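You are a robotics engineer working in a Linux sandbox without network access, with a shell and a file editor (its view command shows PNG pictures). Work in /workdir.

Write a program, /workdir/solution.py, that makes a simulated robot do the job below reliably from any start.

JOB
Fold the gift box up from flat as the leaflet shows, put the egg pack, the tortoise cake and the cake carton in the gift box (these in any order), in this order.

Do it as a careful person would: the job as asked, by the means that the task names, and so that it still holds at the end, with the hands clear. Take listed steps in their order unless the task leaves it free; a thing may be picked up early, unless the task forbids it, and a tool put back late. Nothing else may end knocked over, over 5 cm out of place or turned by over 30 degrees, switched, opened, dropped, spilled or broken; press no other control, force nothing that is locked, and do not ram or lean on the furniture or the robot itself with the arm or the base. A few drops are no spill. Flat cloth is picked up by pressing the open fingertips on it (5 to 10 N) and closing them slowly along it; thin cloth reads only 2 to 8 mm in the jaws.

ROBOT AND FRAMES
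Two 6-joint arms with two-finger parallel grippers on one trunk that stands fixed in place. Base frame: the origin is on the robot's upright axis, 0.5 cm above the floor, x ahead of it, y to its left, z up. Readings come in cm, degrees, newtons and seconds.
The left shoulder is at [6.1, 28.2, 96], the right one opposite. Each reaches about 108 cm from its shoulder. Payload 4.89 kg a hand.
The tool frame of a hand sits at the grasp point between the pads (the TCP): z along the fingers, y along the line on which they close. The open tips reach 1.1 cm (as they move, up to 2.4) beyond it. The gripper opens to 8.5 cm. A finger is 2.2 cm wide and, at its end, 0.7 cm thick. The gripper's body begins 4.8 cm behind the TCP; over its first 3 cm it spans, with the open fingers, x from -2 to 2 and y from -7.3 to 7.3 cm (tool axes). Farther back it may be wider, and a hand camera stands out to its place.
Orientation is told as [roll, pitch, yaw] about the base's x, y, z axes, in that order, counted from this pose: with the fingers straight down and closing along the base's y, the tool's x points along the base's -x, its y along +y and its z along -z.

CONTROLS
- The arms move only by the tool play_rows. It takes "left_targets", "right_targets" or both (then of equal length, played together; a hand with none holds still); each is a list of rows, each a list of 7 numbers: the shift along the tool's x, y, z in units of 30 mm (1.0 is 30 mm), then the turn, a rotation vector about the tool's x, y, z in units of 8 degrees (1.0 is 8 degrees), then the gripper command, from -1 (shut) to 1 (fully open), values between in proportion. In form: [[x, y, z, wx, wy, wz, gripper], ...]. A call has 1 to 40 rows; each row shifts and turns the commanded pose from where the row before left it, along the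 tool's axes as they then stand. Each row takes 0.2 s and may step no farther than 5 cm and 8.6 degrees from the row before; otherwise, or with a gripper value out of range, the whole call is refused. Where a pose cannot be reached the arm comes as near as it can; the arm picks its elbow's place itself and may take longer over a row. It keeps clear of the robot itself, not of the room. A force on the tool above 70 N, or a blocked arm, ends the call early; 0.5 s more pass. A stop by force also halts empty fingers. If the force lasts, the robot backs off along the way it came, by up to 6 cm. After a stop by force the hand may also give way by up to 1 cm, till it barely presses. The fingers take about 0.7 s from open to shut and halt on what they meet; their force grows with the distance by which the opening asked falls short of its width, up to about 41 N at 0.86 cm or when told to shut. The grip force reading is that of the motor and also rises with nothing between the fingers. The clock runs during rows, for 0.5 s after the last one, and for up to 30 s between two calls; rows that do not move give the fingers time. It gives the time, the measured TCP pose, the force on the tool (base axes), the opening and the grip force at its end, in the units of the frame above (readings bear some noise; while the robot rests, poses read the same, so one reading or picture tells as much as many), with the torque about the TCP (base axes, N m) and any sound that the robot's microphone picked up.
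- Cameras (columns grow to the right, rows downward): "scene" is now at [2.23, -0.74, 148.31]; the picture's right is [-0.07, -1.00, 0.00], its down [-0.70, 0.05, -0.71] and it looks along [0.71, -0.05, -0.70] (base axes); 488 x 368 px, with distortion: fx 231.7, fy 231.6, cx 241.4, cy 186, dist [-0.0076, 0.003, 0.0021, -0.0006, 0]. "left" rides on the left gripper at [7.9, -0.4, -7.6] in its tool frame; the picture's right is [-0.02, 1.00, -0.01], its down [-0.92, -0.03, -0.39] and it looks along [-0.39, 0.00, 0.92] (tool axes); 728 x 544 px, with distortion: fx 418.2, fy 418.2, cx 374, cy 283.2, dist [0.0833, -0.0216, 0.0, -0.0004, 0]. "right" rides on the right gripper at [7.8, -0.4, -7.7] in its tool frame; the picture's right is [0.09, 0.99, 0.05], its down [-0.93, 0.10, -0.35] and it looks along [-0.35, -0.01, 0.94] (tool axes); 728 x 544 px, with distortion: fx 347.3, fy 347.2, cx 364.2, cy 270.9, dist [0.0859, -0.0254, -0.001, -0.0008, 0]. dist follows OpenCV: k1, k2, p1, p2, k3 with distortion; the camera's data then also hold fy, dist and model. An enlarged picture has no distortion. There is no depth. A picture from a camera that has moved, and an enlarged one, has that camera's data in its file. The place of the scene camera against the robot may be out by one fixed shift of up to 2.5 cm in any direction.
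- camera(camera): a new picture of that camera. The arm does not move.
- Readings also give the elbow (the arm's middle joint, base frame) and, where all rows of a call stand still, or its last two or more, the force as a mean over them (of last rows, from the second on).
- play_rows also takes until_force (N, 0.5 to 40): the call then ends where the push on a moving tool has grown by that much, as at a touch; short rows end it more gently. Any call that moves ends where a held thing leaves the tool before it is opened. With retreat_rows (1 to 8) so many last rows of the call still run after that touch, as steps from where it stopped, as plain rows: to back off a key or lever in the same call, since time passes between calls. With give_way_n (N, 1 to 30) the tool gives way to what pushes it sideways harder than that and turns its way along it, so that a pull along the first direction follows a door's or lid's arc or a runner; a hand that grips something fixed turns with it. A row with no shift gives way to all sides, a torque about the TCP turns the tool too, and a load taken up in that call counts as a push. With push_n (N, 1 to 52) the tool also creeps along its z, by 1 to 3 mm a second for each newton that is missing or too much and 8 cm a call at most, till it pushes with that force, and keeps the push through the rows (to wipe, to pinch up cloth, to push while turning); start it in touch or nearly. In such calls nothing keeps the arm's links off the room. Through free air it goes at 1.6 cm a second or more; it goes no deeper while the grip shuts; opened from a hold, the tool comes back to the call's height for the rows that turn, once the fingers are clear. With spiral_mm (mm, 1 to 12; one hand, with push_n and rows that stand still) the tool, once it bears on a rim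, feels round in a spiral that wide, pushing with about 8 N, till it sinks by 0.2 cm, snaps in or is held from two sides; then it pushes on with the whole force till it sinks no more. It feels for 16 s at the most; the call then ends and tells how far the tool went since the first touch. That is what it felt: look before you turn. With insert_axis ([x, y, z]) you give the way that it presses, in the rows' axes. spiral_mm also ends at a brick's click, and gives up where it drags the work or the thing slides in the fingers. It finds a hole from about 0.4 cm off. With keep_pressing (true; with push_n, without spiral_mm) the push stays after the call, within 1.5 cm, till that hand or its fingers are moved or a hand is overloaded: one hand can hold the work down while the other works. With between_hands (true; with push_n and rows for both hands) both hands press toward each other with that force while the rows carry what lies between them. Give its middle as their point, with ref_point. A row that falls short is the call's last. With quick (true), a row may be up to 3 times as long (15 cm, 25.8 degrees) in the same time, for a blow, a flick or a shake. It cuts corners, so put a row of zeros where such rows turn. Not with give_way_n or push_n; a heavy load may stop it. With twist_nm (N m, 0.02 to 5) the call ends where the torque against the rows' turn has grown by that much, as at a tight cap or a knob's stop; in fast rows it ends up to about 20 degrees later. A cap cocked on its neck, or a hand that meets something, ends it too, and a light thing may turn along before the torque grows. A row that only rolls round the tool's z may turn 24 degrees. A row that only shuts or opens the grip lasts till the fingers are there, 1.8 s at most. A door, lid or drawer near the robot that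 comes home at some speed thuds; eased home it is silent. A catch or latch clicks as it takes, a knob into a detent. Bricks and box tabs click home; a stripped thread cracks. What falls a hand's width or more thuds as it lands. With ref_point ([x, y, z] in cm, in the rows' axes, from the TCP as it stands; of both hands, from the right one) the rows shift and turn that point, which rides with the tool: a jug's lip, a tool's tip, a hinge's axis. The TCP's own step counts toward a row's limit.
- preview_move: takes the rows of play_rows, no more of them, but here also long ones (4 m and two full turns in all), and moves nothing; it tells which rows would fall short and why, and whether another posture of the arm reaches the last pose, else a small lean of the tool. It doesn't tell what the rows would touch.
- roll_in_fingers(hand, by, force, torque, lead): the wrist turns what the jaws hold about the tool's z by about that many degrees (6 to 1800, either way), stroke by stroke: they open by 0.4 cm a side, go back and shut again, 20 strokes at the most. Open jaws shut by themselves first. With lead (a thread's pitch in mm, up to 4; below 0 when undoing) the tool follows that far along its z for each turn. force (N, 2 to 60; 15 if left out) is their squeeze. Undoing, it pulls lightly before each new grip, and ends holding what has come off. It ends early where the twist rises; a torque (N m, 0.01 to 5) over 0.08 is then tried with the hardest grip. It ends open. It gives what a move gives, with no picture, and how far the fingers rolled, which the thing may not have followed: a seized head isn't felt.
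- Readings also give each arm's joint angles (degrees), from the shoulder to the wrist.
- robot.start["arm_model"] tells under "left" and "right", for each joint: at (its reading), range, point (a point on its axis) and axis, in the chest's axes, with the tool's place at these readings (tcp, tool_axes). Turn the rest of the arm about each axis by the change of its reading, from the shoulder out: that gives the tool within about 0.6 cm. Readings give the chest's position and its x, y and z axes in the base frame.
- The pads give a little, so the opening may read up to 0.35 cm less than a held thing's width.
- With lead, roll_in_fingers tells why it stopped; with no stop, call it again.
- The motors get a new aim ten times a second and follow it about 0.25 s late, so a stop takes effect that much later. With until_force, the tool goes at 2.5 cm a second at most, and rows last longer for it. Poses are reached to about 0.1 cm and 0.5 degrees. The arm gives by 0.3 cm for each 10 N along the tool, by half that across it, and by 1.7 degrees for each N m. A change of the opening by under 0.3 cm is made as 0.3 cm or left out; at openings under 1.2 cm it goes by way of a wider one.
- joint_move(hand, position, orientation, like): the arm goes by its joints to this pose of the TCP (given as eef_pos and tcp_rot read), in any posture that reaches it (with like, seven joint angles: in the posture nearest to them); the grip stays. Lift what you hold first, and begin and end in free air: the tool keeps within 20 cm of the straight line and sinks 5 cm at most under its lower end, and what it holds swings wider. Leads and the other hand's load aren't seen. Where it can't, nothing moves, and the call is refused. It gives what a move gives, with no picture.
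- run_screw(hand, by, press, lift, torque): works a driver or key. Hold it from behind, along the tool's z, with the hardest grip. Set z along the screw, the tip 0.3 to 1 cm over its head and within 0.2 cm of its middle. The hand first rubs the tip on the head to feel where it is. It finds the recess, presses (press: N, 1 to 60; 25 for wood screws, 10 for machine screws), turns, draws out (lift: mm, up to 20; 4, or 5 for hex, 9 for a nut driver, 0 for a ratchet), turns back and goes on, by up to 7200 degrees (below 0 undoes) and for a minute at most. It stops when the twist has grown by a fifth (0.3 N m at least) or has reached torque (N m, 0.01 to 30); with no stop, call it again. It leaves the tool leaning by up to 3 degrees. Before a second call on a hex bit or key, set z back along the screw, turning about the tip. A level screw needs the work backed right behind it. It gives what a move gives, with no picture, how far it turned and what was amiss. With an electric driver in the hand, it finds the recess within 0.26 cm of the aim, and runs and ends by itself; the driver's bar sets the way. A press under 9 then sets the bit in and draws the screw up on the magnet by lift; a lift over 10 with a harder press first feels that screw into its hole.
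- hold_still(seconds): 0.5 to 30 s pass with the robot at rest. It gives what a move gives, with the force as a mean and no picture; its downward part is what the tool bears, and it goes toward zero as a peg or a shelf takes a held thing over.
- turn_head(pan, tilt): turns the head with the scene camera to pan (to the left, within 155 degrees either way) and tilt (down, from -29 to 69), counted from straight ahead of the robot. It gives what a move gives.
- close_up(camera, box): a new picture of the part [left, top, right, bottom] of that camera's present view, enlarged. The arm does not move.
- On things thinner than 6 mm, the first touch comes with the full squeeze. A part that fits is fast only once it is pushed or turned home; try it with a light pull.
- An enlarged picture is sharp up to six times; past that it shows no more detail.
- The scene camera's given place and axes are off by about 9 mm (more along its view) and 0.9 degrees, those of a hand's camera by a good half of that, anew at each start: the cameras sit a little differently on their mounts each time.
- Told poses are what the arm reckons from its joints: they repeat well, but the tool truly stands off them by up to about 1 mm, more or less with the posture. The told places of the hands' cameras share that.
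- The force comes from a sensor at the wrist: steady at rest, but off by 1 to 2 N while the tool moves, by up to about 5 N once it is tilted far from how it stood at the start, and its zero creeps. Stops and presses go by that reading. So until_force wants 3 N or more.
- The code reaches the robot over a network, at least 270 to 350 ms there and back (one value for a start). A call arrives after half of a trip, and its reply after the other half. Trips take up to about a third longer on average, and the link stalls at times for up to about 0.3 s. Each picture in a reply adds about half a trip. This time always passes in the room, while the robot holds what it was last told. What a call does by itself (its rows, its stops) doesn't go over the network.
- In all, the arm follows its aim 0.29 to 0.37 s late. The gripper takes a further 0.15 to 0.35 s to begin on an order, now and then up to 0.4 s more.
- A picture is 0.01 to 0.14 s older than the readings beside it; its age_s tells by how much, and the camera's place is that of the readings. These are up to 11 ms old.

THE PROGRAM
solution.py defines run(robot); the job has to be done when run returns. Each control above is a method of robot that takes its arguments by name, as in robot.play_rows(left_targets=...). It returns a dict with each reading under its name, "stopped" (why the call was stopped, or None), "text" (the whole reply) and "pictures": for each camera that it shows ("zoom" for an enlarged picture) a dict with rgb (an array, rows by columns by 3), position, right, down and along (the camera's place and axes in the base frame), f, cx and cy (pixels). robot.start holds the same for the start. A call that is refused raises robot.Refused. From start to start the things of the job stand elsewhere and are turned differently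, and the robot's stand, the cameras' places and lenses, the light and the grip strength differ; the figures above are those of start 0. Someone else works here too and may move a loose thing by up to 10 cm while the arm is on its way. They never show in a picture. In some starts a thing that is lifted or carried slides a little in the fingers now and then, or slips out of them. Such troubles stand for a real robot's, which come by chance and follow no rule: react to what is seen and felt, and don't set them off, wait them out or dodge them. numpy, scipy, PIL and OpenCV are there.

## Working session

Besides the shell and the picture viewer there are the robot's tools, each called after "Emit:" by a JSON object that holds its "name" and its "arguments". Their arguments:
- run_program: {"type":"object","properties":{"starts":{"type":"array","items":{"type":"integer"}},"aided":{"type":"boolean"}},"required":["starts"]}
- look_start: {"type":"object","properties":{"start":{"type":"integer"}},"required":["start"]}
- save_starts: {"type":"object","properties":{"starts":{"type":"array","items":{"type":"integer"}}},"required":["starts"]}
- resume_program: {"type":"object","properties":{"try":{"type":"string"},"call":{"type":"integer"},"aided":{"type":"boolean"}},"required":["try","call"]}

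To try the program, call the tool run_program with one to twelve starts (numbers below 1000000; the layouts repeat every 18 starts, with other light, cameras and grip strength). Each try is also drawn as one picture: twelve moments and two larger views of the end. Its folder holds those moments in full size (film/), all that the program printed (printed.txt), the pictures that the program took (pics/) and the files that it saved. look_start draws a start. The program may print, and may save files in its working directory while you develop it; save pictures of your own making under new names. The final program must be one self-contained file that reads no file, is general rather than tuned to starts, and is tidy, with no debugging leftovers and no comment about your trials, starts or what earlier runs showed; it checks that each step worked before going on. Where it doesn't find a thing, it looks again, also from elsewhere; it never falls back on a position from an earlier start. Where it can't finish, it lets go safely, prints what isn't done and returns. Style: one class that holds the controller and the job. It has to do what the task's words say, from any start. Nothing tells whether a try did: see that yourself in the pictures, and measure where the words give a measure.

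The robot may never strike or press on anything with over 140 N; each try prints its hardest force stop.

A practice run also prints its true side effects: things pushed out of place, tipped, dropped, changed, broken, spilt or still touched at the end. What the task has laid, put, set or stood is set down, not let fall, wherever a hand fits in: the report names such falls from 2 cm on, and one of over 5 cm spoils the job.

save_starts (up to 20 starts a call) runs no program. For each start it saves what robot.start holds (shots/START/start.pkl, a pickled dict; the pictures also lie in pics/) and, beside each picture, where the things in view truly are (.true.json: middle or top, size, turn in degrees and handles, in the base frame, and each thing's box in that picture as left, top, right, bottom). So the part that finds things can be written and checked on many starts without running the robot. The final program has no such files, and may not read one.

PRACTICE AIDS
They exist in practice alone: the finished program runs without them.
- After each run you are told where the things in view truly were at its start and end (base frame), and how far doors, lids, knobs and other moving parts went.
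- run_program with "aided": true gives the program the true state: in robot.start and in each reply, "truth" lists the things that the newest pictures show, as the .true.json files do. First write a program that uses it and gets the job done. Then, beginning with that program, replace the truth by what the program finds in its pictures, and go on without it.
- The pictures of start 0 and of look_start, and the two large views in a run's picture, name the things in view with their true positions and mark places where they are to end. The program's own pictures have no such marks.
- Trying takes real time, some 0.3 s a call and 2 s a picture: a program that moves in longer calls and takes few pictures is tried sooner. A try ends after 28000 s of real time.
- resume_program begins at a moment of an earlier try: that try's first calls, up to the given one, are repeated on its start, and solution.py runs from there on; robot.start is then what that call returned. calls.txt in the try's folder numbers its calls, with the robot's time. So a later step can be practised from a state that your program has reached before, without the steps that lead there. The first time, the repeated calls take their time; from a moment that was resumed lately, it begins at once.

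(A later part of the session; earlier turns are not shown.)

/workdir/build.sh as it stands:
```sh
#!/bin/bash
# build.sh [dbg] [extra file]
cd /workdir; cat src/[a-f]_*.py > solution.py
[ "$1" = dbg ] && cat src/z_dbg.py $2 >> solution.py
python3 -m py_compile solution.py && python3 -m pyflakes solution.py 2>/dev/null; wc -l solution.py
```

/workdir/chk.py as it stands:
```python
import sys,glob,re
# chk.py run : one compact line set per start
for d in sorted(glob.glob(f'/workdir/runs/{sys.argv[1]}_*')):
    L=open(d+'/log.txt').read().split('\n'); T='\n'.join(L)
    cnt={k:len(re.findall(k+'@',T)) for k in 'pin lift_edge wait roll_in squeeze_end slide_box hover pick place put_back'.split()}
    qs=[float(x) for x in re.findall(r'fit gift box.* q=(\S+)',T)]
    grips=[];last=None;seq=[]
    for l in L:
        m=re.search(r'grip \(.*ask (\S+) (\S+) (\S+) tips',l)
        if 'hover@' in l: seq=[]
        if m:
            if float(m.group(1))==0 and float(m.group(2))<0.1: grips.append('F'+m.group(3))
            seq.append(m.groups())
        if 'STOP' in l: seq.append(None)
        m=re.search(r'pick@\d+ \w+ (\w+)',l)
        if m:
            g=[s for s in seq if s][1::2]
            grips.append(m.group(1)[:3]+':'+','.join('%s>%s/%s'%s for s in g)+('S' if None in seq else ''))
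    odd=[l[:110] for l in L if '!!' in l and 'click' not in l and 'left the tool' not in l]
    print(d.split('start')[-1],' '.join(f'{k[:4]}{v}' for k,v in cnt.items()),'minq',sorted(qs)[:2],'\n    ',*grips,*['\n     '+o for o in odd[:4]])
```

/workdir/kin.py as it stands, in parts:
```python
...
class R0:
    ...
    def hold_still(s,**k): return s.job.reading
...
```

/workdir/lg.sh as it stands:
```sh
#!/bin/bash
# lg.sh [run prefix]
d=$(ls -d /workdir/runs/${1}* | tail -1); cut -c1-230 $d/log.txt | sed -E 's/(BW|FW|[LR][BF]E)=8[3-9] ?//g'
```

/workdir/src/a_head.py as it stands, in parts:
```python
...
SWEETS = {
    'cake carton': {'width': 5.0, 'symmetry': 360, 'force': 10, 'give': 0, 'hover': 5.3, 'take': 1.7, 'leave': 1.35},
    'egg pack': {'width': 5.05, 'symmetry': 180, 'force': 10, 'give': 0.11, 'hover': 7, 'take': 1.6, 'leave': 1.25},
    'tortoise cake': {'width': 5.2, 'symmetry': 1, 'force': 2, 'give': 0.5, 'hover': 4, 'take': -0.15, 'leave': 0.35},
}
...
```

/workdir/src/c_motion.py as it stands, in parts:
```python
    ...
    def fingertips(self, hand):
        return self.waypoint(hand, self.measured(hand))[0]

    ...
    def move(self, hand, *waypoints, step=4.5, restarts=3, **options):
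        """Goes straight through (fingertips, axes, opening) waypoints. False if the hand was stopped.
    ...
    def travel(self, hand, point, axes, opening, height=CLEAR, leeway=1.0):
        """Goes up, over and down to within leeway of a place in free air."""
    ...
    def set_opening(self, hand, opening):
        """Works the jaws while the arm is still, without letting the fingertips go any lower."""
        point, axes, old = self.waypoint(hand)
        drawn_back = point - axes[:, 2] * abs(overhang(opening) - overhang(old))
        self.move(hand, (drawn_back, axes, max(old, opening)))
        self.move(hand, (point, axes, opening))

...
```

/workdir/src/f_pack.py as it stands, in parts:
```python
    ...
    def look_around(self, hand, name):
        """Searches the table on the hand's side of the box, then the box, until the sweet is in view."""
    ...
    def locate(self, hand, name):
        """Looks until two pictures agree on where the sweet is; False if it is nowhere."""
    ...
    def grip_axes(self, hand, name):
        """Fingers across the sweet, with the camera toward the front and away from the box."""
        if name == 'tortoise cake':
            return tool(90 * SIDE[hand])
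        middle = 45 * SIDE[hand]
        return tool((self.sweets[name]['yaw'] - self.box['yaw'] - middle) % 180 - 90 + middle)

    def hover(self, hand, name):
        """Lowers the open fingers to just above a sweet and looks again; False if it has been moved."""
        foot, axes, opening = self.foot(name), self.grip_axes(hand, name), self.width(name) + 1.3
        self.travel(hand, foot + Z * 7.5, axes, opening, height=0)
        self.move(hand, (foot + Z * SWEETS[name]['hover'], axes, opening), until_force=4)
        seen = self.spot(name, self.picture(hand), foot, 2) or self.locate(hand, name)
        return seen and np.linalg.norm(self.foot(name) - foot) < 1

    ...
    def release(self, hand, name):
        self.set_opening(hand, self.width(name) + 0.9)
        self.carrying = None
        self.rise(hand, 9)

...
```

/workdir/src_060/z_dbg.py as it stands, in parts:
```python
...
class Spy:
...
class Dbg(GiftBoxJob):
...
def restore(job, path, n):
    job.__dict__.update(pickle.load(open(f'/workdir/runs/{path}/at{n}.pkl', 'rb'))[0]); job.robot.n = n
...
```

Emit:
{"name": "run_program", "arguments": {"starts": [2711,2700,2701,2703,2704,2706,2707,2709], "aided": true}}

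```text
start 2711: the program ran to its end; ended at 669 s after 309 calls; force stops 0; side effects: none; picture: runs/067_start2711/film.png
truly, at the start (base frame, cm): gift box middle [52.1, -17.8, 73.8], turned -95.0 degrees; egg pack middle [67.0, 17.7, 76.7], turned 90.0 degrees; gift box inside top [52.5, -17.8, 73.9], turned -95.0 degrees; tortoise cake middle [59.2, 16.6, 75.3], turned 105.0 degrees; cake carton middle [50.1, 15.9, 76.1], turned -77.0 degrees; gift box leaflet middle [84.0, -22.7, 87.0], turned -104.0 degrees; gift box right back ear middle [59.7, -30.7, 73.8], turned to 0.0 degrees (shut 90.0, open 0.0); gift box back wall middle [61.0, -18.6, 73.8], turned to 0.0 degrees (shut 90.0, open 0.0); gift box right outer wall middle [50.9, -29.9, 73.8], turned to 0.0 degrees (shut 90.0, open 0.0); gift box right wall top middle [50.7, -32.7, 73.8], turned to 0.0 degrees (shut 90.0, open 0.0); gift box right inner wall middle [50.4, -35.5, 73.8], turned to 0.0 degrees (shut 90.0, open 0.0); sweets tray middle [58.1, 16.7, 74.4], turned -80.0 degrees; gift box right front ear middle [42.2, -29.0, 73.8], turned to 0.0 degrees (shut 90.0, open 0.0); gift box left back ear middle [62.0, -6.5, 73.8], turned to 0.0 degrees (shut 90.0, open 0.0); gift box front wall middle [43.2, -16.9, 73.8], turned to 0.0 degrees (shut 90.0, open 0.0); gift box left outer wall middle [53.3, -5.6, 73.8], turned to 0.0 degrees (shut 90.0, open 0.0)
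truly, at the end (base frame, cm): gift box middle [52.8, -18.8, 73.8], turned -95.0 degrees; egg pack middle [53.5, -12.6, 76.5], turned 176.0 degrees; gift box inside top [53.2, -18.8, 73.9], turned -95.0 degrees; tortoise cake middle [52.7, -19.2, 75.2], turned 105.0 degrees; cake carton middle [52.1, -25.4, 75.9], turned -5.0 degrees; gift box right wall top middle [52.0, -28.2, 79.0], turned to 89.3 degrees (shut 90.0, open 0.0); gift box left wall top middle [53.6, -9.5, 79.0], turned to 88.9 degrees (shut 90.0, open 0.0); gift box front wall middle [46.4, -18.3, 76.4], turned to 89.4 degrees (shut 90.0, open 0.0); gift box back wall middle [59.1, -19.3, 76.4], turned to 89.4 degrees (shut 90.0, open 0.0); gift box right inner wall middle [52.0, -27.9, 76.5], turned to 89.9 degrees (shut 90.0, open 0.0); gift box left inner wall middle [53.5, -9.8, 76.5], turned to 90.3 degrees (shut 90.0, open 0.0); gift box right outer wall middle [52.0, -28.4, 76.5], turned to 89.5 degrees (shut 90.0, open 0.0); gift box left outer wall middle [53.6, -9.2, 76.5], turned to 89.5 degrees (shut 90.0, open 0.0); gift box right front ear middle [48.4, -27.8, 76.3], turned to 89.6 degrees (shut 90.0, open 0.0); gift box right back ear middle [55.5, -28.4, 76.3], turned to 89.6 degrees (shut 90.0, open 0.0); gift box left front ear middle [50.0, -9.2, 76.3], turned to 89.6 degrees (shut 90.0, open 0.0)
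truly, parts that move: gift box right back ear turns from 90 (shut) to 0 (open) degrees: 0 at the start, -42.4 to 144 on the way, 89.6 at the end; gift box back wall turns from 90 (shut) to 0 (open) degrees: 0 at the start, 0 to 153.1 on the way, 89.4 at the end; gift box right outer wall turns from 90 (shut) to 0 (open) degrees: 0 at the start, 0 to 91 on the way, 89.5 at the end; gift box right wall top turns from 90 (shut) to 0 (open) degrees: 0 at the start, 0 to 102.9 on the way, 89.3 at the end; gift box right inner wall turns from 90 (shut) to 0 (open) degrees: 0 at the start, 0 to 107 on the way, 89.9 at the end; gift box right front ear turns from 90 (shut) to 0 (open) degrees: 0 at the start, -33.9 to 144.7 on the way, 89.6 at the end; gift box left back ear turns from 90 (shut) to 0 (open) degrees: 0 at the start, -42.4 to 144.1 on the way, 89.6 at the end; gift box front wall turns from 90 (shut) to 0 (open) degrees: 0 at the start, 0 to 151.3 on the way, 89.4 at the end

start 2700: the program ran to its end; ended at 719 s after 336 calls; force stops 0; side effects: none; picture: runs/067_start2700/film.png
truly, at the start (base frame, cm): gift box middle [77.0, -18.1, 73.6], turned -76.0 degrees; egg pack middle [85.8, 15.9, 76.8], turned 106.0 degrees; gift box inside top [77.4, -18.0, 73.7], turned -76.0 degrees; tortoise cake middle [77.9, 17.4, 75.3], turned -14.0 degrees; cake carton middle [69.3, 15.1, 75.8], turned 74.0 degrees; gift box front wall middle [68.3, -20.2, 73.6], turned to 0.0 degrees (shut 90.0, open 0.0); gift box right front ear middle [71.3, -32.0, 73.6], turned to 0.0 degrees (shut 90.0, open 0.0); gift box left front ear middle [65.6, -8.4, 73.6], turned to 0.0 degrees (shut 90.0, open 0.0); gift box right outer wall middle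 [79.9, -29.9, 73.6], turned to 0.0 degrees (shut 90.0, open 0.0); gift box right wall top middle [80.6, -32.7, 73.6], turned to 0.0 degrees (shut 90.0, open 0.0); gift box left outer wall middle [74.1, -6.2, 73.6], turned to 0.0 degrees (shut 90.0, open 0.0); gift box right inner wall middle [81.2, -35.4, 73.6], turned to 0.0 degrees (shut 90.0, open 0.0); gift box left wall top middle [73.4, -3.5, 73.6], turned to 0.0 degrees (shut 90.0, open 0.0); gift box left inner wall middle [72.8, -0.8, 73.6], turned to 0.0 degrees (shut 90.0, open 0.0); gift box back wall middle [85.7, -15.9, 73.6], turned to 0.0 degrees (shut 90.0, open 0.0); gift box right back ear middle [88.4, -27.8, 73.6], turned to 0.0 degrees (shut 90.0, open 0.0)
truly, at the end (base frame, cm): gift box middle [68.9, -14.8, 73.6], turned -78.0 degrees; egg pack middle [68.0, -8.8, 76.5], turned -172.0 degrees; gift box inside top [69.3, -14.7, 73.7], turned -78.0 degrees; tortoise cake middle [68.8, -14.8, 75.0], turned -15.0 degrees; cake carton middle [70.2, -20.8, 75.5], turned -168.0 degrees; gift box right wall top middle [70.9, -23.9, 78.8], turned to 88.8 degrees (shut 90.0, open 0.0); gift box left wall top middle [66.9, -5.6, 78.8], turned to 89.3 degrees (shut 90.0, open 0.0); gift box back wall middle [75.1, -13.4, 76.2], turned to 89.1 degrees (shut 90.0, open 0.0); gift box front wall middle [62.7, -16.1, 76.2], turned to 89.7 degrees (shut 90.0, open 0.0); gift box right inner wall middle [70.8, -23.6, 76.3], turned to 90.4 degrees (shut 90.0, open 0.0); gift box left inner wall middle [66.9, -5.9, 76.3], turned to 89.9 degrees (shut 90.0, open 0.0); gift box right outer wall middle [70.9, -24.1, 76.2], turned to 89.5 degrees (shut 90.0, open 0.0); gift box left outer wall middle [66.8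, -5.4, 76.2], turned to 89.5 degrees (shut 90.0, open 0.0); gift box right back ear middle [74.4, -23.1, 76.1], turned to 89.6 degrees (shut 90.0, open 0.0); gift box left back ear middle [70.4, -4.8, 76.1], turned to 89.6 degrees (shut 90.0, open 0.0); gift box right front ear middle [67.4, -24.7, 76.1], turned to 89.6 degrees (shut 90.0, open 0.0)
truly, parts that move: gift box front wall turns from 90 (shut) to 0 (open) degrees: 0 at the start, 0 to 149.9 on the way, 89.7 at the end; gift box right front ear turns from 90 (shut) to 0 (open) degrees: 0 at the start, -27.7 to 144.1 on the way, 89.6 at the end; gift box left front ear turns from 90 (shut) to 0 (open) degrees: 0 at the start, -27.7 to 143.8 on the way, 89.6 at the end; gift box right outer wall turns from 90 (shut) to 0 (open) degrees: 0 at the start, 0 to 91.2 on the way, 89.5 at the end; gift box right wall top turns from 90 (shut) to 0 (open) degrees: 0 at the start, 0 to 102.3 on the way, 88.8 at the end; gift box left outer wall turns from 90 (shut) to 0 (open) degrees: 0 at the start, 0 to 90.5 on the way, 89.5 at the end; gift box right inner wall turns from 90 (shut) to 0 (open) degrees: 0 at the start, -0.7 to 107.3 on the way, 90.4 at the end; gift box left wall top turns from 90 (shut) to 0 (open) degrees: 0 at the start, 0 to 103.6 on the way, 89.3 at the end

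start 2701: the program ran to its end; ended at 712 s after 326 calls; force stops 0; side effects: none; picture: runs/067_start2701/film.png
truly, at the start (base frame, cm): gift box middle [84.1, -18.1, 73.8], turned -79.0 degrees; egg pack middle [86.4, 17.6, 76.7], turned -54.0 degrees; gift box inside top [84.5, -18.0, 73.9], turned -79.0 degrees; tortoise cake middle [77.4, 15.8, 75.4], turned -105.0 degrees; cake carton middle [70.2, 11.1, 76.0], turned 94.0 degrees; gift box right front ear middle [77.8, -31.7, 73.8], turned to 0.0 degrees (shut 90.0, open 0.0); gift box front wall middle [75.3, -19.8, 73.8], turned to 0.0 degrees (shut 90.0, open 0.0); sweets tray middle [78.4, 14.8, 74.4], turned -73.0 degrees; gift box right outer wall middle [86.5, -30.0, 73.8], turned to 0.0 degrees (shut 90.0, open 0.0); gift box right wall top middle [87.0, -32.8, 73.8], turned to 0.0 degrees (shut 90.0, open 0.0); gift box right inner wall middle [87.6, -35.5, 73.8], turned to 0.0 degrees (shut 90.0, open 0.0); gift box left front ear middle [73.0, -7.9, 73.8], turned to 0.0 degrees (shut 90.0, open 0.0)
truly, at the end (base frame, cm): gift box middle [69.9, -14.3, 73.8], turned -78.0 degrees; egg pack middle [68.9, -8.0, 76.4], turned 12.0 degrees; gift box inside top [70.3, -14.2, 73.9], turned -78.0 degrees; tortoise cake middle [69.8, -14.0, 75.2], turned -106.0 degrees; cake carton middle [71.1, -20.2, 75.8], turned -168.0 degrees; gift box left wall top middle [68.0, -5.1, 79.0], turned to 88.9 degrees (shut 90.0, open 0.0); gift box right wall top middle [71.8, -23.4, 79.0], turned to 89.2 degrees (shut 90.0, open 0.0); gift box front wall middle [63.7, -15.5, 76.4], turned to 89.7 degrees (shut 90.0, open 0.0); gift box back wall middle [76.2, -13.0, 76.4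], turned to 89.4 degrees (shut 90.0, open 0.0); gift box left inner wall middle [68.1, -5.4, 76.4], turned to 90.3 degrees (shut 90.0, open 0.0); gift box right inner wall middle [71.8, -23.2, 76.4], turned to 90.0 degrees (shut 90.0, open 0.0); gift box left outer wall middle [68.0, -4.8, 76.4], turned to 89.5 degrees (shut 90.0, open 0.0); gift box right outer wall middle [71.9, -23.7, 76.4], turned to 89.5 degrees (shut 90.0, open 0.0); gift box left front ear middle [64.6, -5.8, 76.2], turned to 89.6 degrees (shut 90.0, open 0.0); gift box left back ear middle [71.5, -4.4, 76.2], turned to 89.6 degrees (shut 90.0, open 0.0); gift box right front ear middle [68.3, -24.1, 76.2], turned to 89.6 degrees (shut 90.0, open 0.0)
truly, parts that move: gift box right front ear turns from 90 (shut) to 0 (open) degrees: 0 at the start, -30 to 145.7 on the way, 89.6 at the end; gift box front wall turns from 90 (shut) to 0 (open) degrees: 0 at the start, 0 to 150.5 on the way, 89.7 at the end; gift box right outer wall turns from 90 (shut) to 0 (open) degrees: 0 at the start, 0 to 91 on the way, 89.5 at the end; gift box right wall top turns from 90 (shut) to 0 (open) degrees: 0 at the start, -0.2 to 103 on the way, 89.2 at the end; gift box right inner wall turns from 90 (shut) to 0 (open) degrees: 0 at the start, 0 to 107.6 on the way, 90 at the end; gift box left front ear turns from 90 (shut) to 0 (open) degrees: 0 at the start, -30 to 143.7 on the way, 89.6 at the end; gift box right back ear turns from 90 (shut) to 0 (open) degrees: 0 at the start, -39.4 to 143.7 on the way, 89.6 at the end; gift box back wall turns from 90 (shut) to 0 (open) degrees: 0 at the start, 0 to 152.5 on the way, 89.4 at the end

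start 2703: the program ran to its end; ended at 632 s after 298 calls; force stops 0; side effects: none; picture: runs/067_start2703/film.png
truly, at the start (base frame, cm): gift box middle [42.8, -9.6, 73.3], turned -87.0 degrees; egg pack middle [51.9, 23.9, 76.5], turned -99.0 degrees; gift box inside top [43.1, -9.6, 73.4], turned -87.0 degrees; tortoise cake middle [44.9, 24.4, 74.8], turned 179.0 degrees; cake carton middle [36.4, 26.2, 75.4], turned 100.0 degrees; gift box leaflet middle [74.8, -7.2, 86.4], turned -91.0 degrees; gift box back wall middle [51.7, -9.1, 73.3], turned to 0.0 degrees (shut 90.0, open 0.0); gift box right back ear middle [52.2, -21.3, 73.3], turned to 0.0 degrees (shut 90.0, open 0.0); gift box right outer wall middle [43.4, -21.8, 73.3], turned to 0.0 degrees (shut 90.0, open 0.0); gift box right wall top middle [43.6, -24.6, 73.3], turned to 0.0 degrees (shut 90.0, open 0.0); gift box left back ear middle [50.9, 3.0, 73.3], turned to 0.0 degrees (shut 90.0, open 0.0); gift box right inner wall middle [43.7, -27.4, 73.3], turned to 0.0 degrees (shut 90.0, open 0.0); gift box left outer wall middle [42.1, 2.6, 73.3], turned to 0.0 degrees (shut 90.0, open 0.0); gift box front wall middle [33.8, -10.1, 73.3], turned to 0.0 degrees (shut 90.0, open 0.0); gift box right front ear middle [34.6, -22.2, 73.3], turned to 0.0 degrees (shut 90.0, open 0.0); sweets tray middle [43.6, 24.1, 73.8], turned -101.0 degrees
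truly, at the end (base frame, cm): gift box middle [43.4, -10.9, 73.2], turned -86.0 degrees; egg pack middle [42.9, -4.9, 76.3], turned 4.0 degrees; gift box inside top [43.8, -10.9, 73.3], turned -86.0 degrees; tortoise cake middle [43.4, -11.2, 74.6], turned 179.0 degrees; cake carton middle [43.9, -17.3, 75.2], turned -176.0 degrees; gift box right wall top middle [44.0, -20.3, 78.5], turned to 89.8 degrees (shut 90.0, open 0.0); gift box left wall top middle [42.8, -1.5, 78.5], turned to 88.9 degrees (shut 90.0, open 0.0); gift box front wall middle [37.0, -11.3, 75.9], turned to 89.3 degrees (shut 90.0, open 0.0); gift box back wall middle [49.7, -10.5, 75.9], turned to 89.4 degrees (shut 90.0, open 0.0); gift box right inner wall middle [44.0, -20.0, 75.9], turned to 89.5 degrees (shut 90.0, open 0.0); gift box right outer wall middle [44.0, -20.5, 75.9], turned to 89.5 degrees (shut 90.0, open 0.0); gift box left inner wall middle [42.8, -1.8, 75.9], turned to 90.3 degrees (shut 90.0, open 0.0); gift box right front ear middle [40.4, -20.5, 75.7], turned to 89.6 degrees (shut 90.0, open 0.0); gift box right back ear middle [47.5, -20.0, 75.7], turned to 89.6 degrees (shut 90.0, open 0.0); gift box left outer wall middle [42.8, -1.3, 75.9], turned to 89.5 degrees (shut 90.0, open 0.0); gift box left front ear middle [39.2, -1.8, 75.7], turned to 89.6 degrees (shut 90.0, open 0.0)
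truly, parts that move: gift box back wall turns from 90 (shut) to 0 (open) degrees: 0 at the start, 0 to 153.2 on the way, 89.4 at the end; gift box right back ear turns from 90 (shut) to 0 (open) degrees: 0 at the start, -42.4 to 145.3 on the way, 89.6 at the end; gift box right outer wall turns from 90 (shut) to 0 (open) degrees: 0 at the start, 0 to 90.9 on the way, 89.5 at the end; gift box right wall top turns from 90 (shut) to 0 (open) degrees: 0 at the start, 0 to 101.6 on the way, 89.8 at the end; gift box left back ear turns from 90 (shut) to 0 (open) degrees: 0 at the start, -42.4 to 145.7 on the way, 89.6 at the end; gift box right inner wall turns from 90 (shut) to 0 (open) degrees: 0 at the start, -0.6 to 106.5 on the way, 89.5 at the end; gift box left outer wall turns from 90 (shut) to 0 (open) degrees: 0 at the start, 0 to 90.5 on the way, 89.5 at the end; gift box front wall turns from 90 (shut) to 0 (open) degrees: 0 at the start, 0 to 150.9 on the way, 89.3 at the end

start 2704: the program ran to its end; ended at 693 s after 312 calls; force stops 0; side effects: none; picture: runs/067_start2704/film.png
truly, at the start (base frame, cm): gift box middle [47.8, -19.3, 73.7], turned -81.0 degrees; egg pack middle [52.0, 17.8, 76.8], turned -76.0 degrees; gift box inside top [48.2, -19.3, 73.8], turned -81.0 degrees; tortoise cake middle [42.7, 15.3, 75.4], turned -17.0 degrees; cake carton middle [36.0, 10.9, 75.9], turned -75.0 degrees; gift box back wall middle [56.7, -17.9, 73.7], turned to 0.0 degrees (shut 90.0, open 0.0); gift box right outer wall middle [49.8, -31.4, 73.7], turned to 0.0 degrees (shut 90.0, open 0.0); gift box right back ear middle [58.5, -29.9, 73.7], turned to 0.0 degrees (shut 90.0, open 0.0); gift box front wall middle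 [39.0, -20.8, 73.7], turned to 0.0 degrees (shut 90.0, open 0.0); gift box right wall top middle [50.3, -34.2, 73.7], turned to 0.0 degrees (shut 90.0, open 0.0); gift box left outer wall middle [45.8, -7.3, 73.7], turned to 0.0 degrees (shut 90.0, open 0.0); gift box left back ear middle [54.5, -5.9, 73.7], turned to 0.0 degrees (shut 90.0, open 0.0); gift box leaflet middle [78.7, -13.9, 86.9], turned -80.0 degrees; gift box right inner wall middle [50.7, -36.9, 73.7], turned to 0.0 degrees (shut 90.0, open 0.0); gift box right front ear middle [41.1, -32.7, 73.7], turned to 0.0 degrees (shut 90.0, open 0.0); gift box left wall top middle [45.4, -4.5, 73.7], turned to 0.0 degrees (shut 90.0, open 0.0)
truly, at the end (base frame, cm): gift box middle [49.8, -20.2, 73.7], turned -81.0 degrees; egg pack middle [49.1, -14.0, 76.6], turned 6.0 degrees; gift box inside top [50.2, -20.2, 73.8], turned -81.0 degrees; tortoise cake middle [49.7, -20.2, 75.1], turned -17.0 degrees; cake carton middle [50.8, -26.6, 75.6], turned 9.0 degrees; gift box right wall top middle [51.3, -29.5, 78.9], turned to 89.1 degrees (shut 90.0, open 0.0); gift box left wall top middle [48.3, -11.0, 78.9], turned to 88.8 degrees (shut 90.0, open 0.0); gift box front wall middle [43.5, -21.2, 76.3], turned to 89.4 degrees (shut 90.0, open 0.0); gift box back wall middle [56.1, -19.2, 76.3], turned to 89.4 degrees (shut 90.0, open 0.0); gift box right inner wall middle [51.2, -29.2, 76.4], turned to 90.1 degrees (shut 90.0, open 0.0); gift box left inner wall middle [48.3, -11.3, 76.4], turned to 90.4 degrees (shut 90.0, open 0.0); gift box right outer wall middle [51.3, -29.7, 76.3], turned to 89.5 degrees (shut 90.0, open 0.0); gift box left outer wall middle [48.2, -10.7, 76.3], turned to 89.5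 degrees (shut 90.0, open 0.0); gift box right front ear middle [47.7, -30.0, 76.2], turned to 89.6 degrees (shut 90.0, open 0.0); gift box right back ear middle [54.8, -28.9, 76.2], turned to 89.6 degrees (shut 90.0, open 0.0); gift box left front ear middle [44.7, -11.6, 76.2], turned to 89.6 degrees (shut 90.0, open 0.0)
truly, parts that move: gift box back wall turns from 90 (shut) to 0 (open) degrees: 0 at the start, 0 to 152 on the way, 89.4 at the end; gift box right outer wall turns from 90 (shut) to 0 (open) degrees: 0 at the start, 0 to 91.1 on the way, 89.5 at the end; gift box right back ear turns from 90 (shut) to 0 (open) degrees: 0 at the start, -37.1 to 144.7 on the way, 89.6 at the end; gift box front wall turns from 90 (shut) to 0 (open) degrees: 0 at the start, 0 to 151.4 on the way, 89.4 at the end; gift box right wall top turns from 90 (shut) to 0 (open) degrees: 0 at the start, 0 to 102.5 on the way, 89.1 at the end; gift box left outer wall turns from 90 (shut) to 0 (open) degrees: 0 at the start, 0 to 90.5 on the way, 89.5 at the end; gift box left back ear turns from 90 (shut) to 0 (open) degrees: 0 at the start, -37.1 to 145.4 on the way, 89.6 at the end; gift box right inner wall turns from 90 (shut) to 0 (open) degrees: 0 at the start, 0 to 107 on the way, 90.1 at the end

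start 2706: the program ran to its end; ended at 646 s after 301 calls; force stops 0; side effects: none; picture: runs/067_start2706/film.png
truly, at the start (base frame, cm): gift box middle [48.7, -20.3, 75.0], turned -94.0 degrees; egg pack middle [62.9, 18.4, 78.2], turned 107.0 degrees; gift box inside top [49.1, -20.4, 75.1], turned -94.0 degrees; tortoise cake middle [54.1, 15.1, 76.5], turned -53.0 degrees; cake carton middle [46.3, 10.5, 77.1], turned -67.0 degrees; sweets tray middle [55.4, 15.2, 75.6], turned -64.0 degrees; gift box leaflet middle [82.0, -23.2, 88.2], turned -96.0 degrees; gift box right back ear middle [56.7, -33.0, 75.0], turned to 0.0 degrees (shut 90.0, open 0.0); gift box back wall middle [57.7, -20.9, 75.0], turned to 0.0 degrees (shut 90.0, open 0.0); gift box left inner wall middle [49.9, -2.6, 75.0], turned to 0.0 degrees (shut 90.0, open 0.0); gift box left wall top middle [49.7, -5.3, 75.0], turned to 0.0 degrees (shut 90.0, open 0.0); gift box right outer wall middle [48.0, -32.5, 75.0], turned to 0.0 degrees (shut 90.0, open 0.0); gift box right wall top middle [47.8, -35.3, 75.0], turned to 0.0 degrees (shut 90.0, open 0.0); gift box right inner wall middle [47.6, -38.1, 75.0], turned to 0.0 degrees (shut 90.0, open 0.0); gift box left back ear middle [58.3, -8.8, 75.0], turned to 0.0 degrees (shut 90.0, open 0.0); gift box left outer wall middle [49.5, -8.2, 75.0], turned to 0.0 degrees (shut 90.0, open 0.0)
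truly, at the end (base frame, cm): gift box middle [49.3, -21.5, 75.0], turned -94.0 degrees; egg pack middle [49.5, -15.4, 77.9], turned 178.0 degrees; gift box inside top [49.7, -21.6, 75.1], turned -94.0 degrees; tortoise cake middle [49.4, -21.6, 76.3], turned -54.0 degrees; cake carton middle [49.0, -28.0, 76.8], turned -3.0 degrees; gift box right wall top middle [48.7, -30.9, 80.2], turned to 88.7 degrees (shut 90.0, open 0.0); gift box left wall top middle [49.8, -12.2, 80.2], turned to 89.7 degrees (shut 90.0, open 0.0); gift box back wall middle [55.6, -21.9, 77.6], turned to 89.4 degrees (shut 90.0, open 0.0); gift box front wall middle [42.9, -21.1, 77.6], turned to 89.4 degrees (shut 90.0, open 0.0); gift box right inner wall middle [48.7, -30.6, 77.6], turned to 90.5 degrees (shut 90.0, open 0.0); gift box left inner wall middle [49.8, -12.5, 77.6], turned to 89.5 degrees (shut 90.0, open 0.0); gift box right outer wall middle [48.7, -31.1, 77.6], turned to 89.5 degrees (shut 90.0, open 0.0); gift box left outer wall middle [49.8, -11.9, 77.6], turned to 89.5 degrees (shut 90.0, open 0.0); gift box right back ear middle [52.2, -31.1, 77.5], turned to 89.6 degrees (shut 90.0, open 0.0); gift box right front ear middle [45.1, -30.7, 77.5], turned to 89.6 degrees (shut 90.0, open 0.0); gift box left back ear middle [53.4, -12.4, 77.5], turned to 89.6 degrees (shut 90.0, open 0.0)
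truly, parts that move: gift box right back ear turns from 90 (shut) to 0 (open) degrees: 0 at the start, -40.9 to 144.8 on the way, 89.6 at the end; gift box back wall turns from 90 (shut) to 0 (open) degrees: 0 at the start, 0 to 152.8 on the way, 89.4 at the end; gift box left inner wall turns from 90 (shut) to 0 (open) degrees: 0 at the start, 0 to 106.7 on the way, 89.5 at the end; gift box left wall top turns from 90 (shut) to 0 (open) degrees: 0 at the start, 0 to 103.4 on the way, 89.7 at the end; gift box right outer wall turns from 90 (shut) to 0 (open) degrees: 0 at the start, 0 to 90.7 on the way, 89.5 at the end; gift box right wall top turns from 90 (shut) to 0 (open) degrees: 0 at the start, 0 to 102.7 on the way, 88.7 at the end; gift box right inner wall turns from 90 (shut) to 0 (open) degrees: 0 at the start, -0.8 to 106.7 on the way, 90.5 at the end; gift box left back ear turns from 90 (shut) to 0 (open) degrees: 0 at the start, -40.9 to 145.1 on the way, 89.6 at the end

start 2707: the program ran to its end; ended at 641 s after 294 calls; force stops 0; side effects: none; picture: runs/067_start2707/film.png
truly, at the start (base frame, cm): gift box middle [50.8, -22.1, 74.2], turned -80.0 degrees; egg pack middle [54.1, 18.3, 77.2], turned -56.0 degrees; gift box inside top [51.2, -22.1, 74.3], turned -80.0 degrees; tortoise cake middle [47.6, 14.3, 76.0], turned -117.0 degrees; cake carton middle [37.8, 13.7, 76.4], turned 65.0 degrees; gift box right back ear middle [61.6, -32.5, 74.2], turned to 0.0 degrees (shut 90.0, open 0.0); gift box right outer wall middle [53.0, -34.1, 74.2], turned to 0.0 degrees (shut 90.0, open 0.0); gift box back wall middle [59.6, -20.5, 74.2], turned to 0.0 degrees (shut 90.0, open 0.0); gift box right wall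 top middle [53.5, -36.9, 74.2], turned to 0.0 degrees (shut 90.0, open 0.0); gift box right inner wall middle [54.0, -39.7, 74.2], turned to 0.0 degrees (shut 90.0, open 0.0); gift box leaflet middle [82.0, -16.7, 87.4], turned -83.0 degrees; gift box right front ear middle [44.3, -35.7, 74.2], turned to 0.0 degrees (shut 90.0, open 0.0); gift box front wall middle [42.0, -23.8, 74.2], turned to 0.0 degrees (shut 90.0, open 0.0); gift box left back ear middle [57.2, -8.6, 74.2], turned to 0.0 degrees (shut 90.0, open 0.0); gift box left outer wall middle [48.6, -10.1, 74.2], turned to 0.0 degrees (shut 90.0, open 0.0); gift box left wall top middle [48.1, -7.4, 74.2], turned to 0.0 degrees (shut 90.0, open 0.0)
truly, at the end (base frame, cm): gift box middle [51.6, -23.8, 74.2], turned -80.0 degrees; egg pack middle [50.6, -17.7, 77.0], turned 13.0 degrees; gift box inside top [52.0, -23.8, 74.3], turned -80.0 degrees; tortoise cake middle [51.5, -23.6, 75.7], turned -116.0 degrees; cake carton middle [52.8, -30.0, 76.1], turned -170.0 degrees; gift box left wall top middle [49.9, -14.6, 79.5], turned to 88.2 degrees (shut 90.0, open 0.0); gift box right wall top middle [53.3, -33.1, 79.4], turned to 88.9 degrees (shut 90.0, open 0.0); gift box back wall middle [57.8, -22.7, 76.8], turned to 89.4 degrees (shut 90.0, open 0.0); gift box front wall middle [45.3, -25.0, 76.8], turned to 89.4 degrees (shut 90.0, open 0.0); gift box left inner wall middle [49.9, -14.9, 76.9], turned to 91.0 degrees (shut 90.0, open 0.0); gift box right inner wall middle [53.2, -32.8, 76.9], turned to 90.3 degrees (shut 90.0, open 0.0); gift box right outer wall middle [53.3, -33.3, 76.9], turned to 89.5 degrees (shut 90.0, open 0.0); gift box left outer wall middle [49.8, -14.4, 76.9], turned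 to 89.5 degrees (shut 90.0, open 0.0); gift box left back ear middle [53.4, -14.0, 76.7], turned to 89.6 degrees (shut 90.0, open 0.0); gift box left front ear middle [46.4, -15.3, 76.7], turned to 89.6 degrees (shut 90.0, open 0.0); gift box right back ear middle [56.8, -32.4, 76.7], turned to 89.6 degrees (shut 90.0, open 0.0)
truly, parts that move: gift box right back ear turns from 90 (shut) to 0 (open) degrees: 0 at the start, -42.1 to 144.4 on the way, 89.6 at the end; gift box right outer wall turns from 90 (shut) to 0 (open) degrees: 0 at the start, 0 to 91 on the way, 89.5 at the end; gift box back wall turns from 90 (shut) to 0 (open) degrees: 0 at the start, 0 to 153.1 on the way, 89.4 at the end; gift box right wall top turns from 90 (shut) to 0 (open) degrees: 0 at the start, 0 to 103 on the way, 88.9 at the end; gift box right inner wall turns from 90 (shut) to 0 (open) degrees: 0 at the start, 0 to 106.7 on the way, 90.3 at the end; gift box right front ear turns from 90 (shut) to 0 (open) degrees: 0 at the start, -30.1 to 143.8 on the way, 89.6 at the end; gift box front wall turns from 90 (shut) to 0 (open) degrees: 0 at the start, 0 to 150.5 on the way, 89.4 at the end; gift box left back ear turns from 90 (shut) to 0 (open) degrees: 0 at the start, -42.1 to 144.5 on the way, 89.6 at the end

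start 2709: the program ran to its end; ended at 661 s after 302 calls; force stops 0; side effects: none; picture: runs/067_start2709/film.png
truly, at the start (base frame, cm): gift box middle [64.9, -17.8, 73.6], turned -87.0 degrees; egg pack middle [72.0, 11.8, 76.7], turned -88.0 degrees; gift box inside top [65.3, -17.7, 73.7], turned -87.0 degrees; tortoise cake middle [62.7, 15.6, 75.2], turned -22.0 degrees; cake carton middle [56.0, 16.6, 75.7], turned -102.0 degrees; sweets tray middle [63.3, 15.2, 74.1], turned -105.0 degrees; gift box left inner wall middle [63.8, 0.0, 73.6], turned to 0.0 degrees (shut 90.0, open 0.0); gift box left wall top middle [64.0, -2.8, 73.6], turned to 0.0 degrees (shut 90.0, open 0.0); gift box right outer wall middle [65.6, -29.9, 73.6], turned to 0.0 degrees (shut 90.0, open 0.0); gift box right wall top middle [65.8, -32.8, 73.6], turned to 0.0 degrees (shut 90.0, open 0.0); gift box right inner wall middle [65.9, -35.6, 73.6], turned to 0.0 degrees (shut 90.0, open 0.0); gift box right front ear middle [56.8, -30.4, 73.6], turned to 0.0 degrees (shut 90.0, open 0.0); gift box left outer wall middle [64.1, -5.6, 73.6], turned to 0.0 degrees (shut 90.0, open 0.0); gift box right back ear middle [74.4, -29.4, 73.6], turned to 0.0 degrees (shut 90.0, open 0.0); gift box left back ear middle [72.9, -5.1, 73.6], turned to 0.0 degrees (shut 90.0, open 0.0); gift box left front ear middle [55.4, -6.2, 73.6], turned to 0.0 degrees (shut 90.0, open 0.0)
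truly, at the end (base frame, cm): gift box middle [65.4, -19.1, 73.6], turned -87.0 degrees; egg pack middle [65.2, -12.9, 76.5], turned 4.0 degrees; gift box inside top [65.8, -19.1, 73.7], turned -87.0 degrees; tortoise cake middle [65.4, -19.4, 75.0], turned -22.0 degrees; cake carton middle [65.9, -25.8, 75.5], turned 3.0 degrees; gift box right wall top middle [66.0, -28.5, 78.8], turned to 89.2 degrees (shut 90.0, open 0.0); gift box left wall top middle [64.9, -9.8, 78.8], turned to 88.9 degrees (shut 90.0, open 0.0); gift box back wall middle [71.8, -18.8, 76.2], turned to 89.4 degrees (shut 90.0, open 0.0); gift box front wall middle [59.1, -19.5, 76.2], turned to 89.4 degrees (shut 90.0, open 0.0); gift box right inner wall middle [65.9, -28.2, 76.3], turned to 90.0 degrees (shut 90.0, open 0.0); gift box right outer wall middle [66.0, -28.7, 76.2], turned to 89.5 degrees (shut 90.0, open 0.0); gift box left inner wall middle [64.9, -10.1, 76.3], turned to 90.3 degrees (shut 90.0, open 0.0); gift box right back ear middle [69.5, -28.3, 76.1], turned to 89.6 degrees (shut 90.0, open 0.0); gift box right front ear middle [62.4, -28.7, 76.1], turned to 89.6 degrees (shut 90.0, open 0.0); gift box left outer wall middle [64.9, -9.6, 76.2], turned to 89.5 degrees (shut 90.0, open 0.0); gift box left back ear middle [68.5, -9.6, 76.1], turned to 89.6 degrees (shut 90.0, open 0.0)
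truly, parts that move: gift box left inner wall turns from 90 (shut) to 0 (open) degrees: 0 at the start, -0.6 to 107.7 on the way, 90.3 at the end; gift box left wall top turns from 90 (shut) to 0 (open) degrees: 0 at the start, 0 to 101.1 on the way, 88.9 at the end; gift box right outer wall turns from 90 (shut) to 0 (open) degrees: 0 at the start, 0 to 91 on the way, 89.5 at the end; gift box right wall top turns from 90 (shut) to 0 (open) degrees: 0 at the start, 0 to 101 on the way, 89.2 at the end; gift box right inner wall turns from 90 (shut) to 0 (open) degrees: 0 at the start, 0 to 106.6 on the way, 90 at the end; gift box right front ear turns from 90 (shut) to 0 (open) degrees: 0 at the start, -39.5 to 144.8 on the way, 89.6 at the end; gift box left outer wall turns from 90 (shut) to 0 (open) degrees: 0 at the start, 0 to 90.5 on the way, 89.5 at the end; gift box right back ear turns from 90 (shut) to 0 (open) degrees: 0 at the start, -30.5 to 144.6 on the way, 89.6 at the end
```

```bash
cd /workdir && python3 chk.py 067; cat runs/067_*/printed.txt; ./build.sh && awk 'length>120' solution.py; grep -nE "open\(|pickle|truth|print" solution.py; cp solution.py final_v2.py; cp -r src src_067
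```

```text
2700 pin8 lift8 wait8 roll2 sque2 slid2 hove3 pick3 plac3 put_0 minq [0.6, 0.64] 
     F27.8 cak:4.13>4.5/10.9 egg:4.62>4.93/9.8 tor:4.75>4.84/2.6 
       3    8 !! left hand out of reach, approached as far as the arm can row 10 (row 10: joint 3 at its end (1 is 
2701 pin8 lift6 wait8 roll2 sque2 slid2 hove3 pick3 plac3 put_0 minq [0.59, 0.59] 
     F29.8 cak:4.96>5.2/9.5 egg:4.57>4.91/16.5 tor:4.67>4.73/1.6S
2703 pin8 lift6 wait8 roll2 sque2 slid0 hove3 pick3 plac3 put_0 minq [0.57, 0.69] 
     F20.5 cak:4.17>4.65/14.4 egg:4.41>4.84/14.1 tor:4.80>4.56/17.1
2704 pin8 lift6 wait8 roll2 sque2 slid1 hove3 pick3 plac3 put_0 minq [0.6, 0.61] 
     F26.3 cak:4.31>4.67/18.0 egg:4.19>4.55/18.5 tor:4.39>4.44/1.8 
     119  299 !! off right travel aim (12.0,0.0,17.0) by (-0.1,0.0,0.6) F (0,1,1)
2706 pin8 lift6 wait8 roll2 sque2 slid0 hove3 pick3 plac3 put_0 minq [0.6, 0.7] 
     F30.7 cak:4.38>4.73/15.4 egg:4.37>4.61/11.1 tor:4.60>4.44/23.9 
     110  270 !! off right travel aim (12.0,-0.0,17.0) by (-0.1,-0.0,0.7) F (-1,0,-0)
2707 pin8 lift6 wait8 roll2 sque2 slid0 hove3 pick3 plac3 put_0 minq [0.65, 0.66] 
     F16.9 cak:4.43>4.97/18.4 egg:4.06>4.75/19.5 tor:4.55>4.64/2.3
2709 pin8 lift7 wait8 roll2 sque2 slid0 hove3 pick3 plac3 put_0 minq [0.63, 0.64] 
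     F15.7 cak:3.87>4.45/15.8 egg:3.95>4.61/23.2 tor:4.22>3.87/16.1
2711 pin8 lift7 wait8 roll2 sque2 slid0 hove3 pick3 plac3 put_0 minq [0.61, 0.73] 
     F28.6 cak:4.25>4.52/7.7 egg:4.48>4.97/13.6 tor:4.60>4.72/2.3
1076 solution.py
165:def print_matcher(plan, seen):
224:            print(f'Stopped: {trouble}')
227:            print('Not done:', 'folding the gift box' if name == 'gift box' else f'putting the {name} in the box')
420:            matcher = print_matcher if name == 'cake carton' else red_matcher
```

```bash
cd /workdir && for s in 2709 2707 2703 2704 2706; do echo == $s; ./lg.sh 067_start$s | grep -E "grip " | sed -E 's/ tips.*//; s/ +grip//' | tr -s ' ' | tr '\n' '|'; echo; done; n=$(./lg.sh 067_start2709 | grep "ask 0.00" | awk '{print $1}'); sed -n "$((n-2)),$((n+1))p" runs/067_start2709/calls.txt
```

```text
== 2709
187 454 (8.51, 0.0) ask 0.00 0.0 15.7|189 457 (0.0, 15.7) ask 8.50 8.48 0.0|199 477 (6.08, 0.0) ask 5.10 5.09 0.0|201 481 (5.09, 0.0) ask 3.87 4.45 15.8|217 509 (4.42, 17.6) ask 5.60 5.6 0.0|235 546 (6.24, 0.1) ask 5.29 5.31 0.1|237 548 (5.31, 0.1) ask 3.95 4.61 23.2|253 575 (4.61, 22.4) ask 5.79 5.82 0.1|279 622 (6.24, 0.0) ask 5.28 5.25 0.1|281 626 (5.25, 0.1) ask 4.22 3.87 16.1|297 652 (4.35, 1.7) ask 5.78 5.79 0.2|
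== 2707
180 434 (8.51, 0.1) ask 0.00 0.0 16.9|182 438 (0.0, 16.9) ask 8.50 8.51 0.0|192 458 (6.52, 0.1) ask 5.60 5.63 0.0|194 461 (5.63, 0.0) ask 4.43 4.97 18.4|210 489 (4.97, 17.9) ask 6.10 6.08 0.1|228 526 (6.32, 0.0) ask 5.34 5.33 0.2|230 530 (5.33, 0.2) ask 4.06 4.75 19.5|246 558 (4.75, 19.3) ask 5.84 5.89 0.1|271 603 (6.52, 0.0) ask 5.61 5.63 0.0|273 606 (5.63, 0.0) ask 4.55 4.64 2.3|289 633 (4.61, 1.2) ask 6.11 6.08 0.0|
== 2703
184 431 (8.51, 0.0) ask 0.00 0.0 20.5|186 434 (0.0, 20.5) ask 8.50 8.48 0.0|196 453 (6.08, 0.0) ask 5.20 5.21 0.1|198 456 (5.21, 0.1) ask 4.17 4.65 14.4|214 483 (4.65, 14.2) ask 5.70 5.68 0.0|232 519 (6.52, 0.0) ask 5.55 5.6 0.1|234 522 (5.6, 0.1) ask 4.41 4.84 14.1|250 549 (4.84, 14.2) ask 6.05 6.08 0.1|275 594 (6.72, 0.0) ask 5.83 5.85 0.0|277 598 (5.85, 0.0) ask 4.80 4.56 17.1|293 624 (4.93, 1.4) ask 6.33 6.36 0.0|
== 2704
 40 92 (4.0, 0.1) ask 0.00 0.21 29.5| 43 97 (0.21, 29.6) ask 3.00 2.99 0.1|198 480 (8.51, 0.1) ask 0.00 0.0 26.3|200 483 (0.0, 26.3) ask 8.50 8.51 0.0|210 503 (6.12, 0.1) ask 5.20 5.2 0.1|212 506 (5.2, 0.1) ask 4.31 4.67 18.0|228 535 (4.67, 18.4) ask 5.70 5.68 0.1|246 574 (6.12, 0.1) ask 5.19 5.24 0.0|248 577 (5.24, 0.0) ask 4.19 4.55 18.5|264 606 (4.55, 18.4) ask 5.69 5.73 0.0|289 654 (6.39, 0.1) ask 5.38 5.41 0.1|291 656 (5.41, 0.1) ask 4.39 4.44 1.8|307 685 (4.49, 1.8) ask 5.88 5.91 0.1|
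== 2706
186 443 (8.52, 0.1) ask 0.00 0.0 30.7|188 447 (0.0, 30.7) ask 8.50 8.52 0.0|198 465 (6.12, 0.1) ask 5.20 5.23 0.1|200 468 (5.23, 0.1) ask 4.38 4.73 15.4|216 495 (4.73, 15.2) ask 5.70 5.71 0.2|235 533 (6.24, 0.0) ask 5.30 5.33 0.0|237 536 (5.33, 0.0) ask 4.37 4.61 11.1|253 563 (4.61, 10.6) ask 5.80 5.88 0.0|278 609 (6.53, 0.0) ask 5.58 5.64 0.1|280 612 (5.64, 0.1) ask 4.60 4.44 23.9|296 638 (4.63, 1.6) ask 6.08 6.12 0.0|
185 447.0 s camera
186 451.8 s play_rows
187 454.0 s play_rows
188 456.2 s play_rows
```

```bash
cd /workdir && cat > dev/r29.py <<'EOF'
def run(robot):
    j = Dbg(Spy(robot)); restore(j, '067_start2709', 185)
    hand = 'left'
    def s(r): return f"{r['left_grip_width']}/{r['left_grasp_force']}"
    for o in (8.5, 8.5, 3, 3, 1.5):
        j.set_opening(hand, o); j.set_opening(hand, 0)
        print(o, s(j.reading), *[s(j.robot.hold_still(seconds=0.5)) for _ in range(5)])
    j.set_opening(hand, 8.5)
    name = 'cake carton'; sweet = SWEETS[name]
    j.look_around(hand, name); j.locate(hand, name); j.hover(hand, name) or j.hover(hand, name)
    foot, axes, width = j.foot(name), j.grip_axes(hand, name), j.width(name)
    j.travel(hand, foot + Z * j.fingertips(hand)[2], axes, width + 1.3, height=0)
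    j.move(hand, (foot + Z * sweet['take'], axes, width + 1.3), until_force=4)
    out = []
    for q in (0.4, 0.4, 0.4, 0.5, 0.5, 0.5, 0.65, 0.65, 0.65, 0.8, 0.8):
        j.set_opening(hand, width + 0.4); j.set_opening(hand, width - q); out.append(f'{width - q:.2f}>' + s(j.reading))
    print(*out)
    j.release(hand, name)
EOF
ls runs/067_start2709/at18*.pkl; N=$(./lg.sh 067_start2709 | grep -oE "pack_sweets@[0-9]+" | cut -d@ -f2); echo $N; sed -i "s/2709', 185/2709', $N/" dev/r29.py; ./build.sh dbg dev/r29.py
```

```text
runs/067_start2709/at182.pkl
runs/067_start2709/at189.pkl
182
1156 solution.py
```

Emit:
{"name": "resume_program", "arguments": {"try": "067_start2709", "call": 182}}

```text
start 2709: the program ran to its end; ended at 606 s after 104 calls; force stops 0; side effects: none; picture: runs/068_start2709/film.png
truly, at the start (base frame, cm): gift box middle [64.9, -17.8, 73.6], turned -87.0 degrees; egg pack middle [72.0, 11.8, 76.7], turned -88.0 degrees; gift box inside top [65.3, -17.7, 73.7], turned -87.0 degrees; tortoise cake middle [62.7, 15.6, 75.2], turned -22.0 degrees; cake carton middle [56.0, 16.6, 75.7], turned -102.0 degrees; sweets tray middle [63.3, 15.2, 74.1], turned -105.0 degrees; gift box left inner wall middle [63.8, 0.0, 73.6], turned to 0.0 degrees (shut 90.0, open 0.0); gift box left wall top middle [64.0, -2.8, 73.6], turned to 0.0 degrees (shut 90.0, open 0.0); gift box right outer wall middle [65.6, -29.9, 73.6], turned to 0.0 degrees (shut 90.0, open 0.0); gift box right wall top middle [65.8, -32.8, 73.6], turned to 0.0 degrees (shut 90.0, open 0.0); gift box right inner wall middle [65.9, -35.6, 73.6], turned to 0.0 degrees (shut 90.0, open 0.0); gift box right front ear middle [56.8, -30.4, 73.6], turned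 to 0.0 degrees (shut 90.0, open 0.0); gift box left outer wall middle [64.1, -5.6, 73.6], turned to 0.0 degrees (shut 90.0, open 0.0); gift box right back ear middle [74.4, -29.4, 73.6], turned to 0.0 degrees (shut 90.0, open 0.0); gift box left back ear middle [72.9, -5.1, 73.6], turned to 0.0 degrees (shut 90.0, open 0.0); gift box left front ear middle [55.4, -6.2, 73.6], turned to 0.0 degrees (shut 90.0, open 0.0)
truly, at the end (base frame, cm): gift box middle [65.4, -19.0, 73.6], turned -87.0 degrees; egg pack middle [72.0, 11.8, 76.7], turned -88.0 degrees; gift box inside top [65.8, -18.9, 73.7], turned -87.0 degrees; tortoise cake middle [62.7, 15.6, 75.2], turned -22.0 degrees; cake carton middle [56.0, 16.5, 75.7], turned -104.0 degrees; sweets tray middle [63.3, 15.2, 74.1], turned -105.0 degrees; gift box right wall top middle [66.0, -28.3, 78.8], turned to 89.2 degrees (shut 90.0, open 0.0); gift box right outer wall middle [66.0, -28.5, 76.3], turned to 89.5 degrees (shut 90.0, open 0.0); gift box right inner wall middle [66.0, -28.0, 76.3], turned to 90.0 degrees (shut 90.0, open 0.0); gift box front wall middle [59.1, -19.3, 76.2], turned to 89.5 degrees (shut 90.0, open 0.0); gift box back wall middle [71.8, -18.6, 76.2], turned to 89.5 degrees (shut 90.0, open 0.0); gift box left front ear middle [61.3, -9.8, 76.1], turned to 89.6 degrees (shut 90.0, open 0.0); gift box left wall top middle [64.9, -9.6, 78.8], turned to 90.0 degrees (shut 90.0, open 0.0); gift box left outer wall middle [64.8, -9.4, 76.3], turned to 89.5 degrees (shut 90.0, open 0.0); gift box left inner wall middle [64.9, -9.8, 76.3], turned to 90.2 degrees (shut 90.0, open 0.0); gift box left back ear middle [68.4, -9.4, 76.1], turned to 89.6 degrees (shut 90.0, open 0.0)
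truly, parts that move: gift box left inner wall turns from 90 (shut) to 0 (open) degrees: 0 at the start, -0.6 to 107.7 on the way, 90.2 at the end; gift box left wall top turns from 90 (shut) to 0 (open) degrees: 0 at the start, 0 to 101.1 on the way, 90 at the end; gift box right outer wall turns from 90 (shut) to 0 (open) degrees: 0 at the start, 0 to 91 on the way, 89.5 at the end; gift box right wall top turns from 90 (shut) to 0 (open) degrees: 0 at the start, 0 to 101 on the way, 89.2 at the end; gift box right inner wall turns from 90 (shut) to 0 (open) degrees: 0 at the start, 0 to 106.6 on the way, 90 at the end; gift box right front ear turns from 90 (shut) to 0 (open) degrees: 0 at the start, -39.5 to 144.8 on the way, 89.6 at the end; gift box left outer wall turns from 90 (shut) to 0 (open) degrees: 0 at the start, 0 to 90.5 on the way, 89.5 at the end; gift box right back ear turns from 90 (shut) to 0 (open) degrees: 0 at the start, -30.5 to 144.6 on the way, 89.6 at the end
8.5 0.0/20.8 0.0/19.6 0.0/19.7 0.0/19.9 0.0/20.2 0.0/19.9
8.5 0.0/19.4 0.0/20.2 0.0/20.4 0.0/20.2 0.0/20.0 0.0/19.5
3 0.0/19.7 0.0/19.8 0.0/20.1 0.0/20.5 0.0/20.2 0.0/19.8
3 0.0/19.7 0.0/20.1 0.0/19.9 0.0/20.1 0.0/19.5 0.0/19.8
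1.5 0.0/19.8 0.0/20.1 0.0/20.0 0.0/20.0 0.0/20.1 0.0/19.6
4.30>4.74/14.2 4.30>4.74/13.2 4.30>4.74/13.7 4.20>4.67/16.2 4.20>4.67/15.9 4.20>4.64/15.9 4.05>4.54/17.6 4.05>4.54/16.4 4.05>4.54/16.4 3.90>4.45/17.0 3.90>4.45/17.4
```

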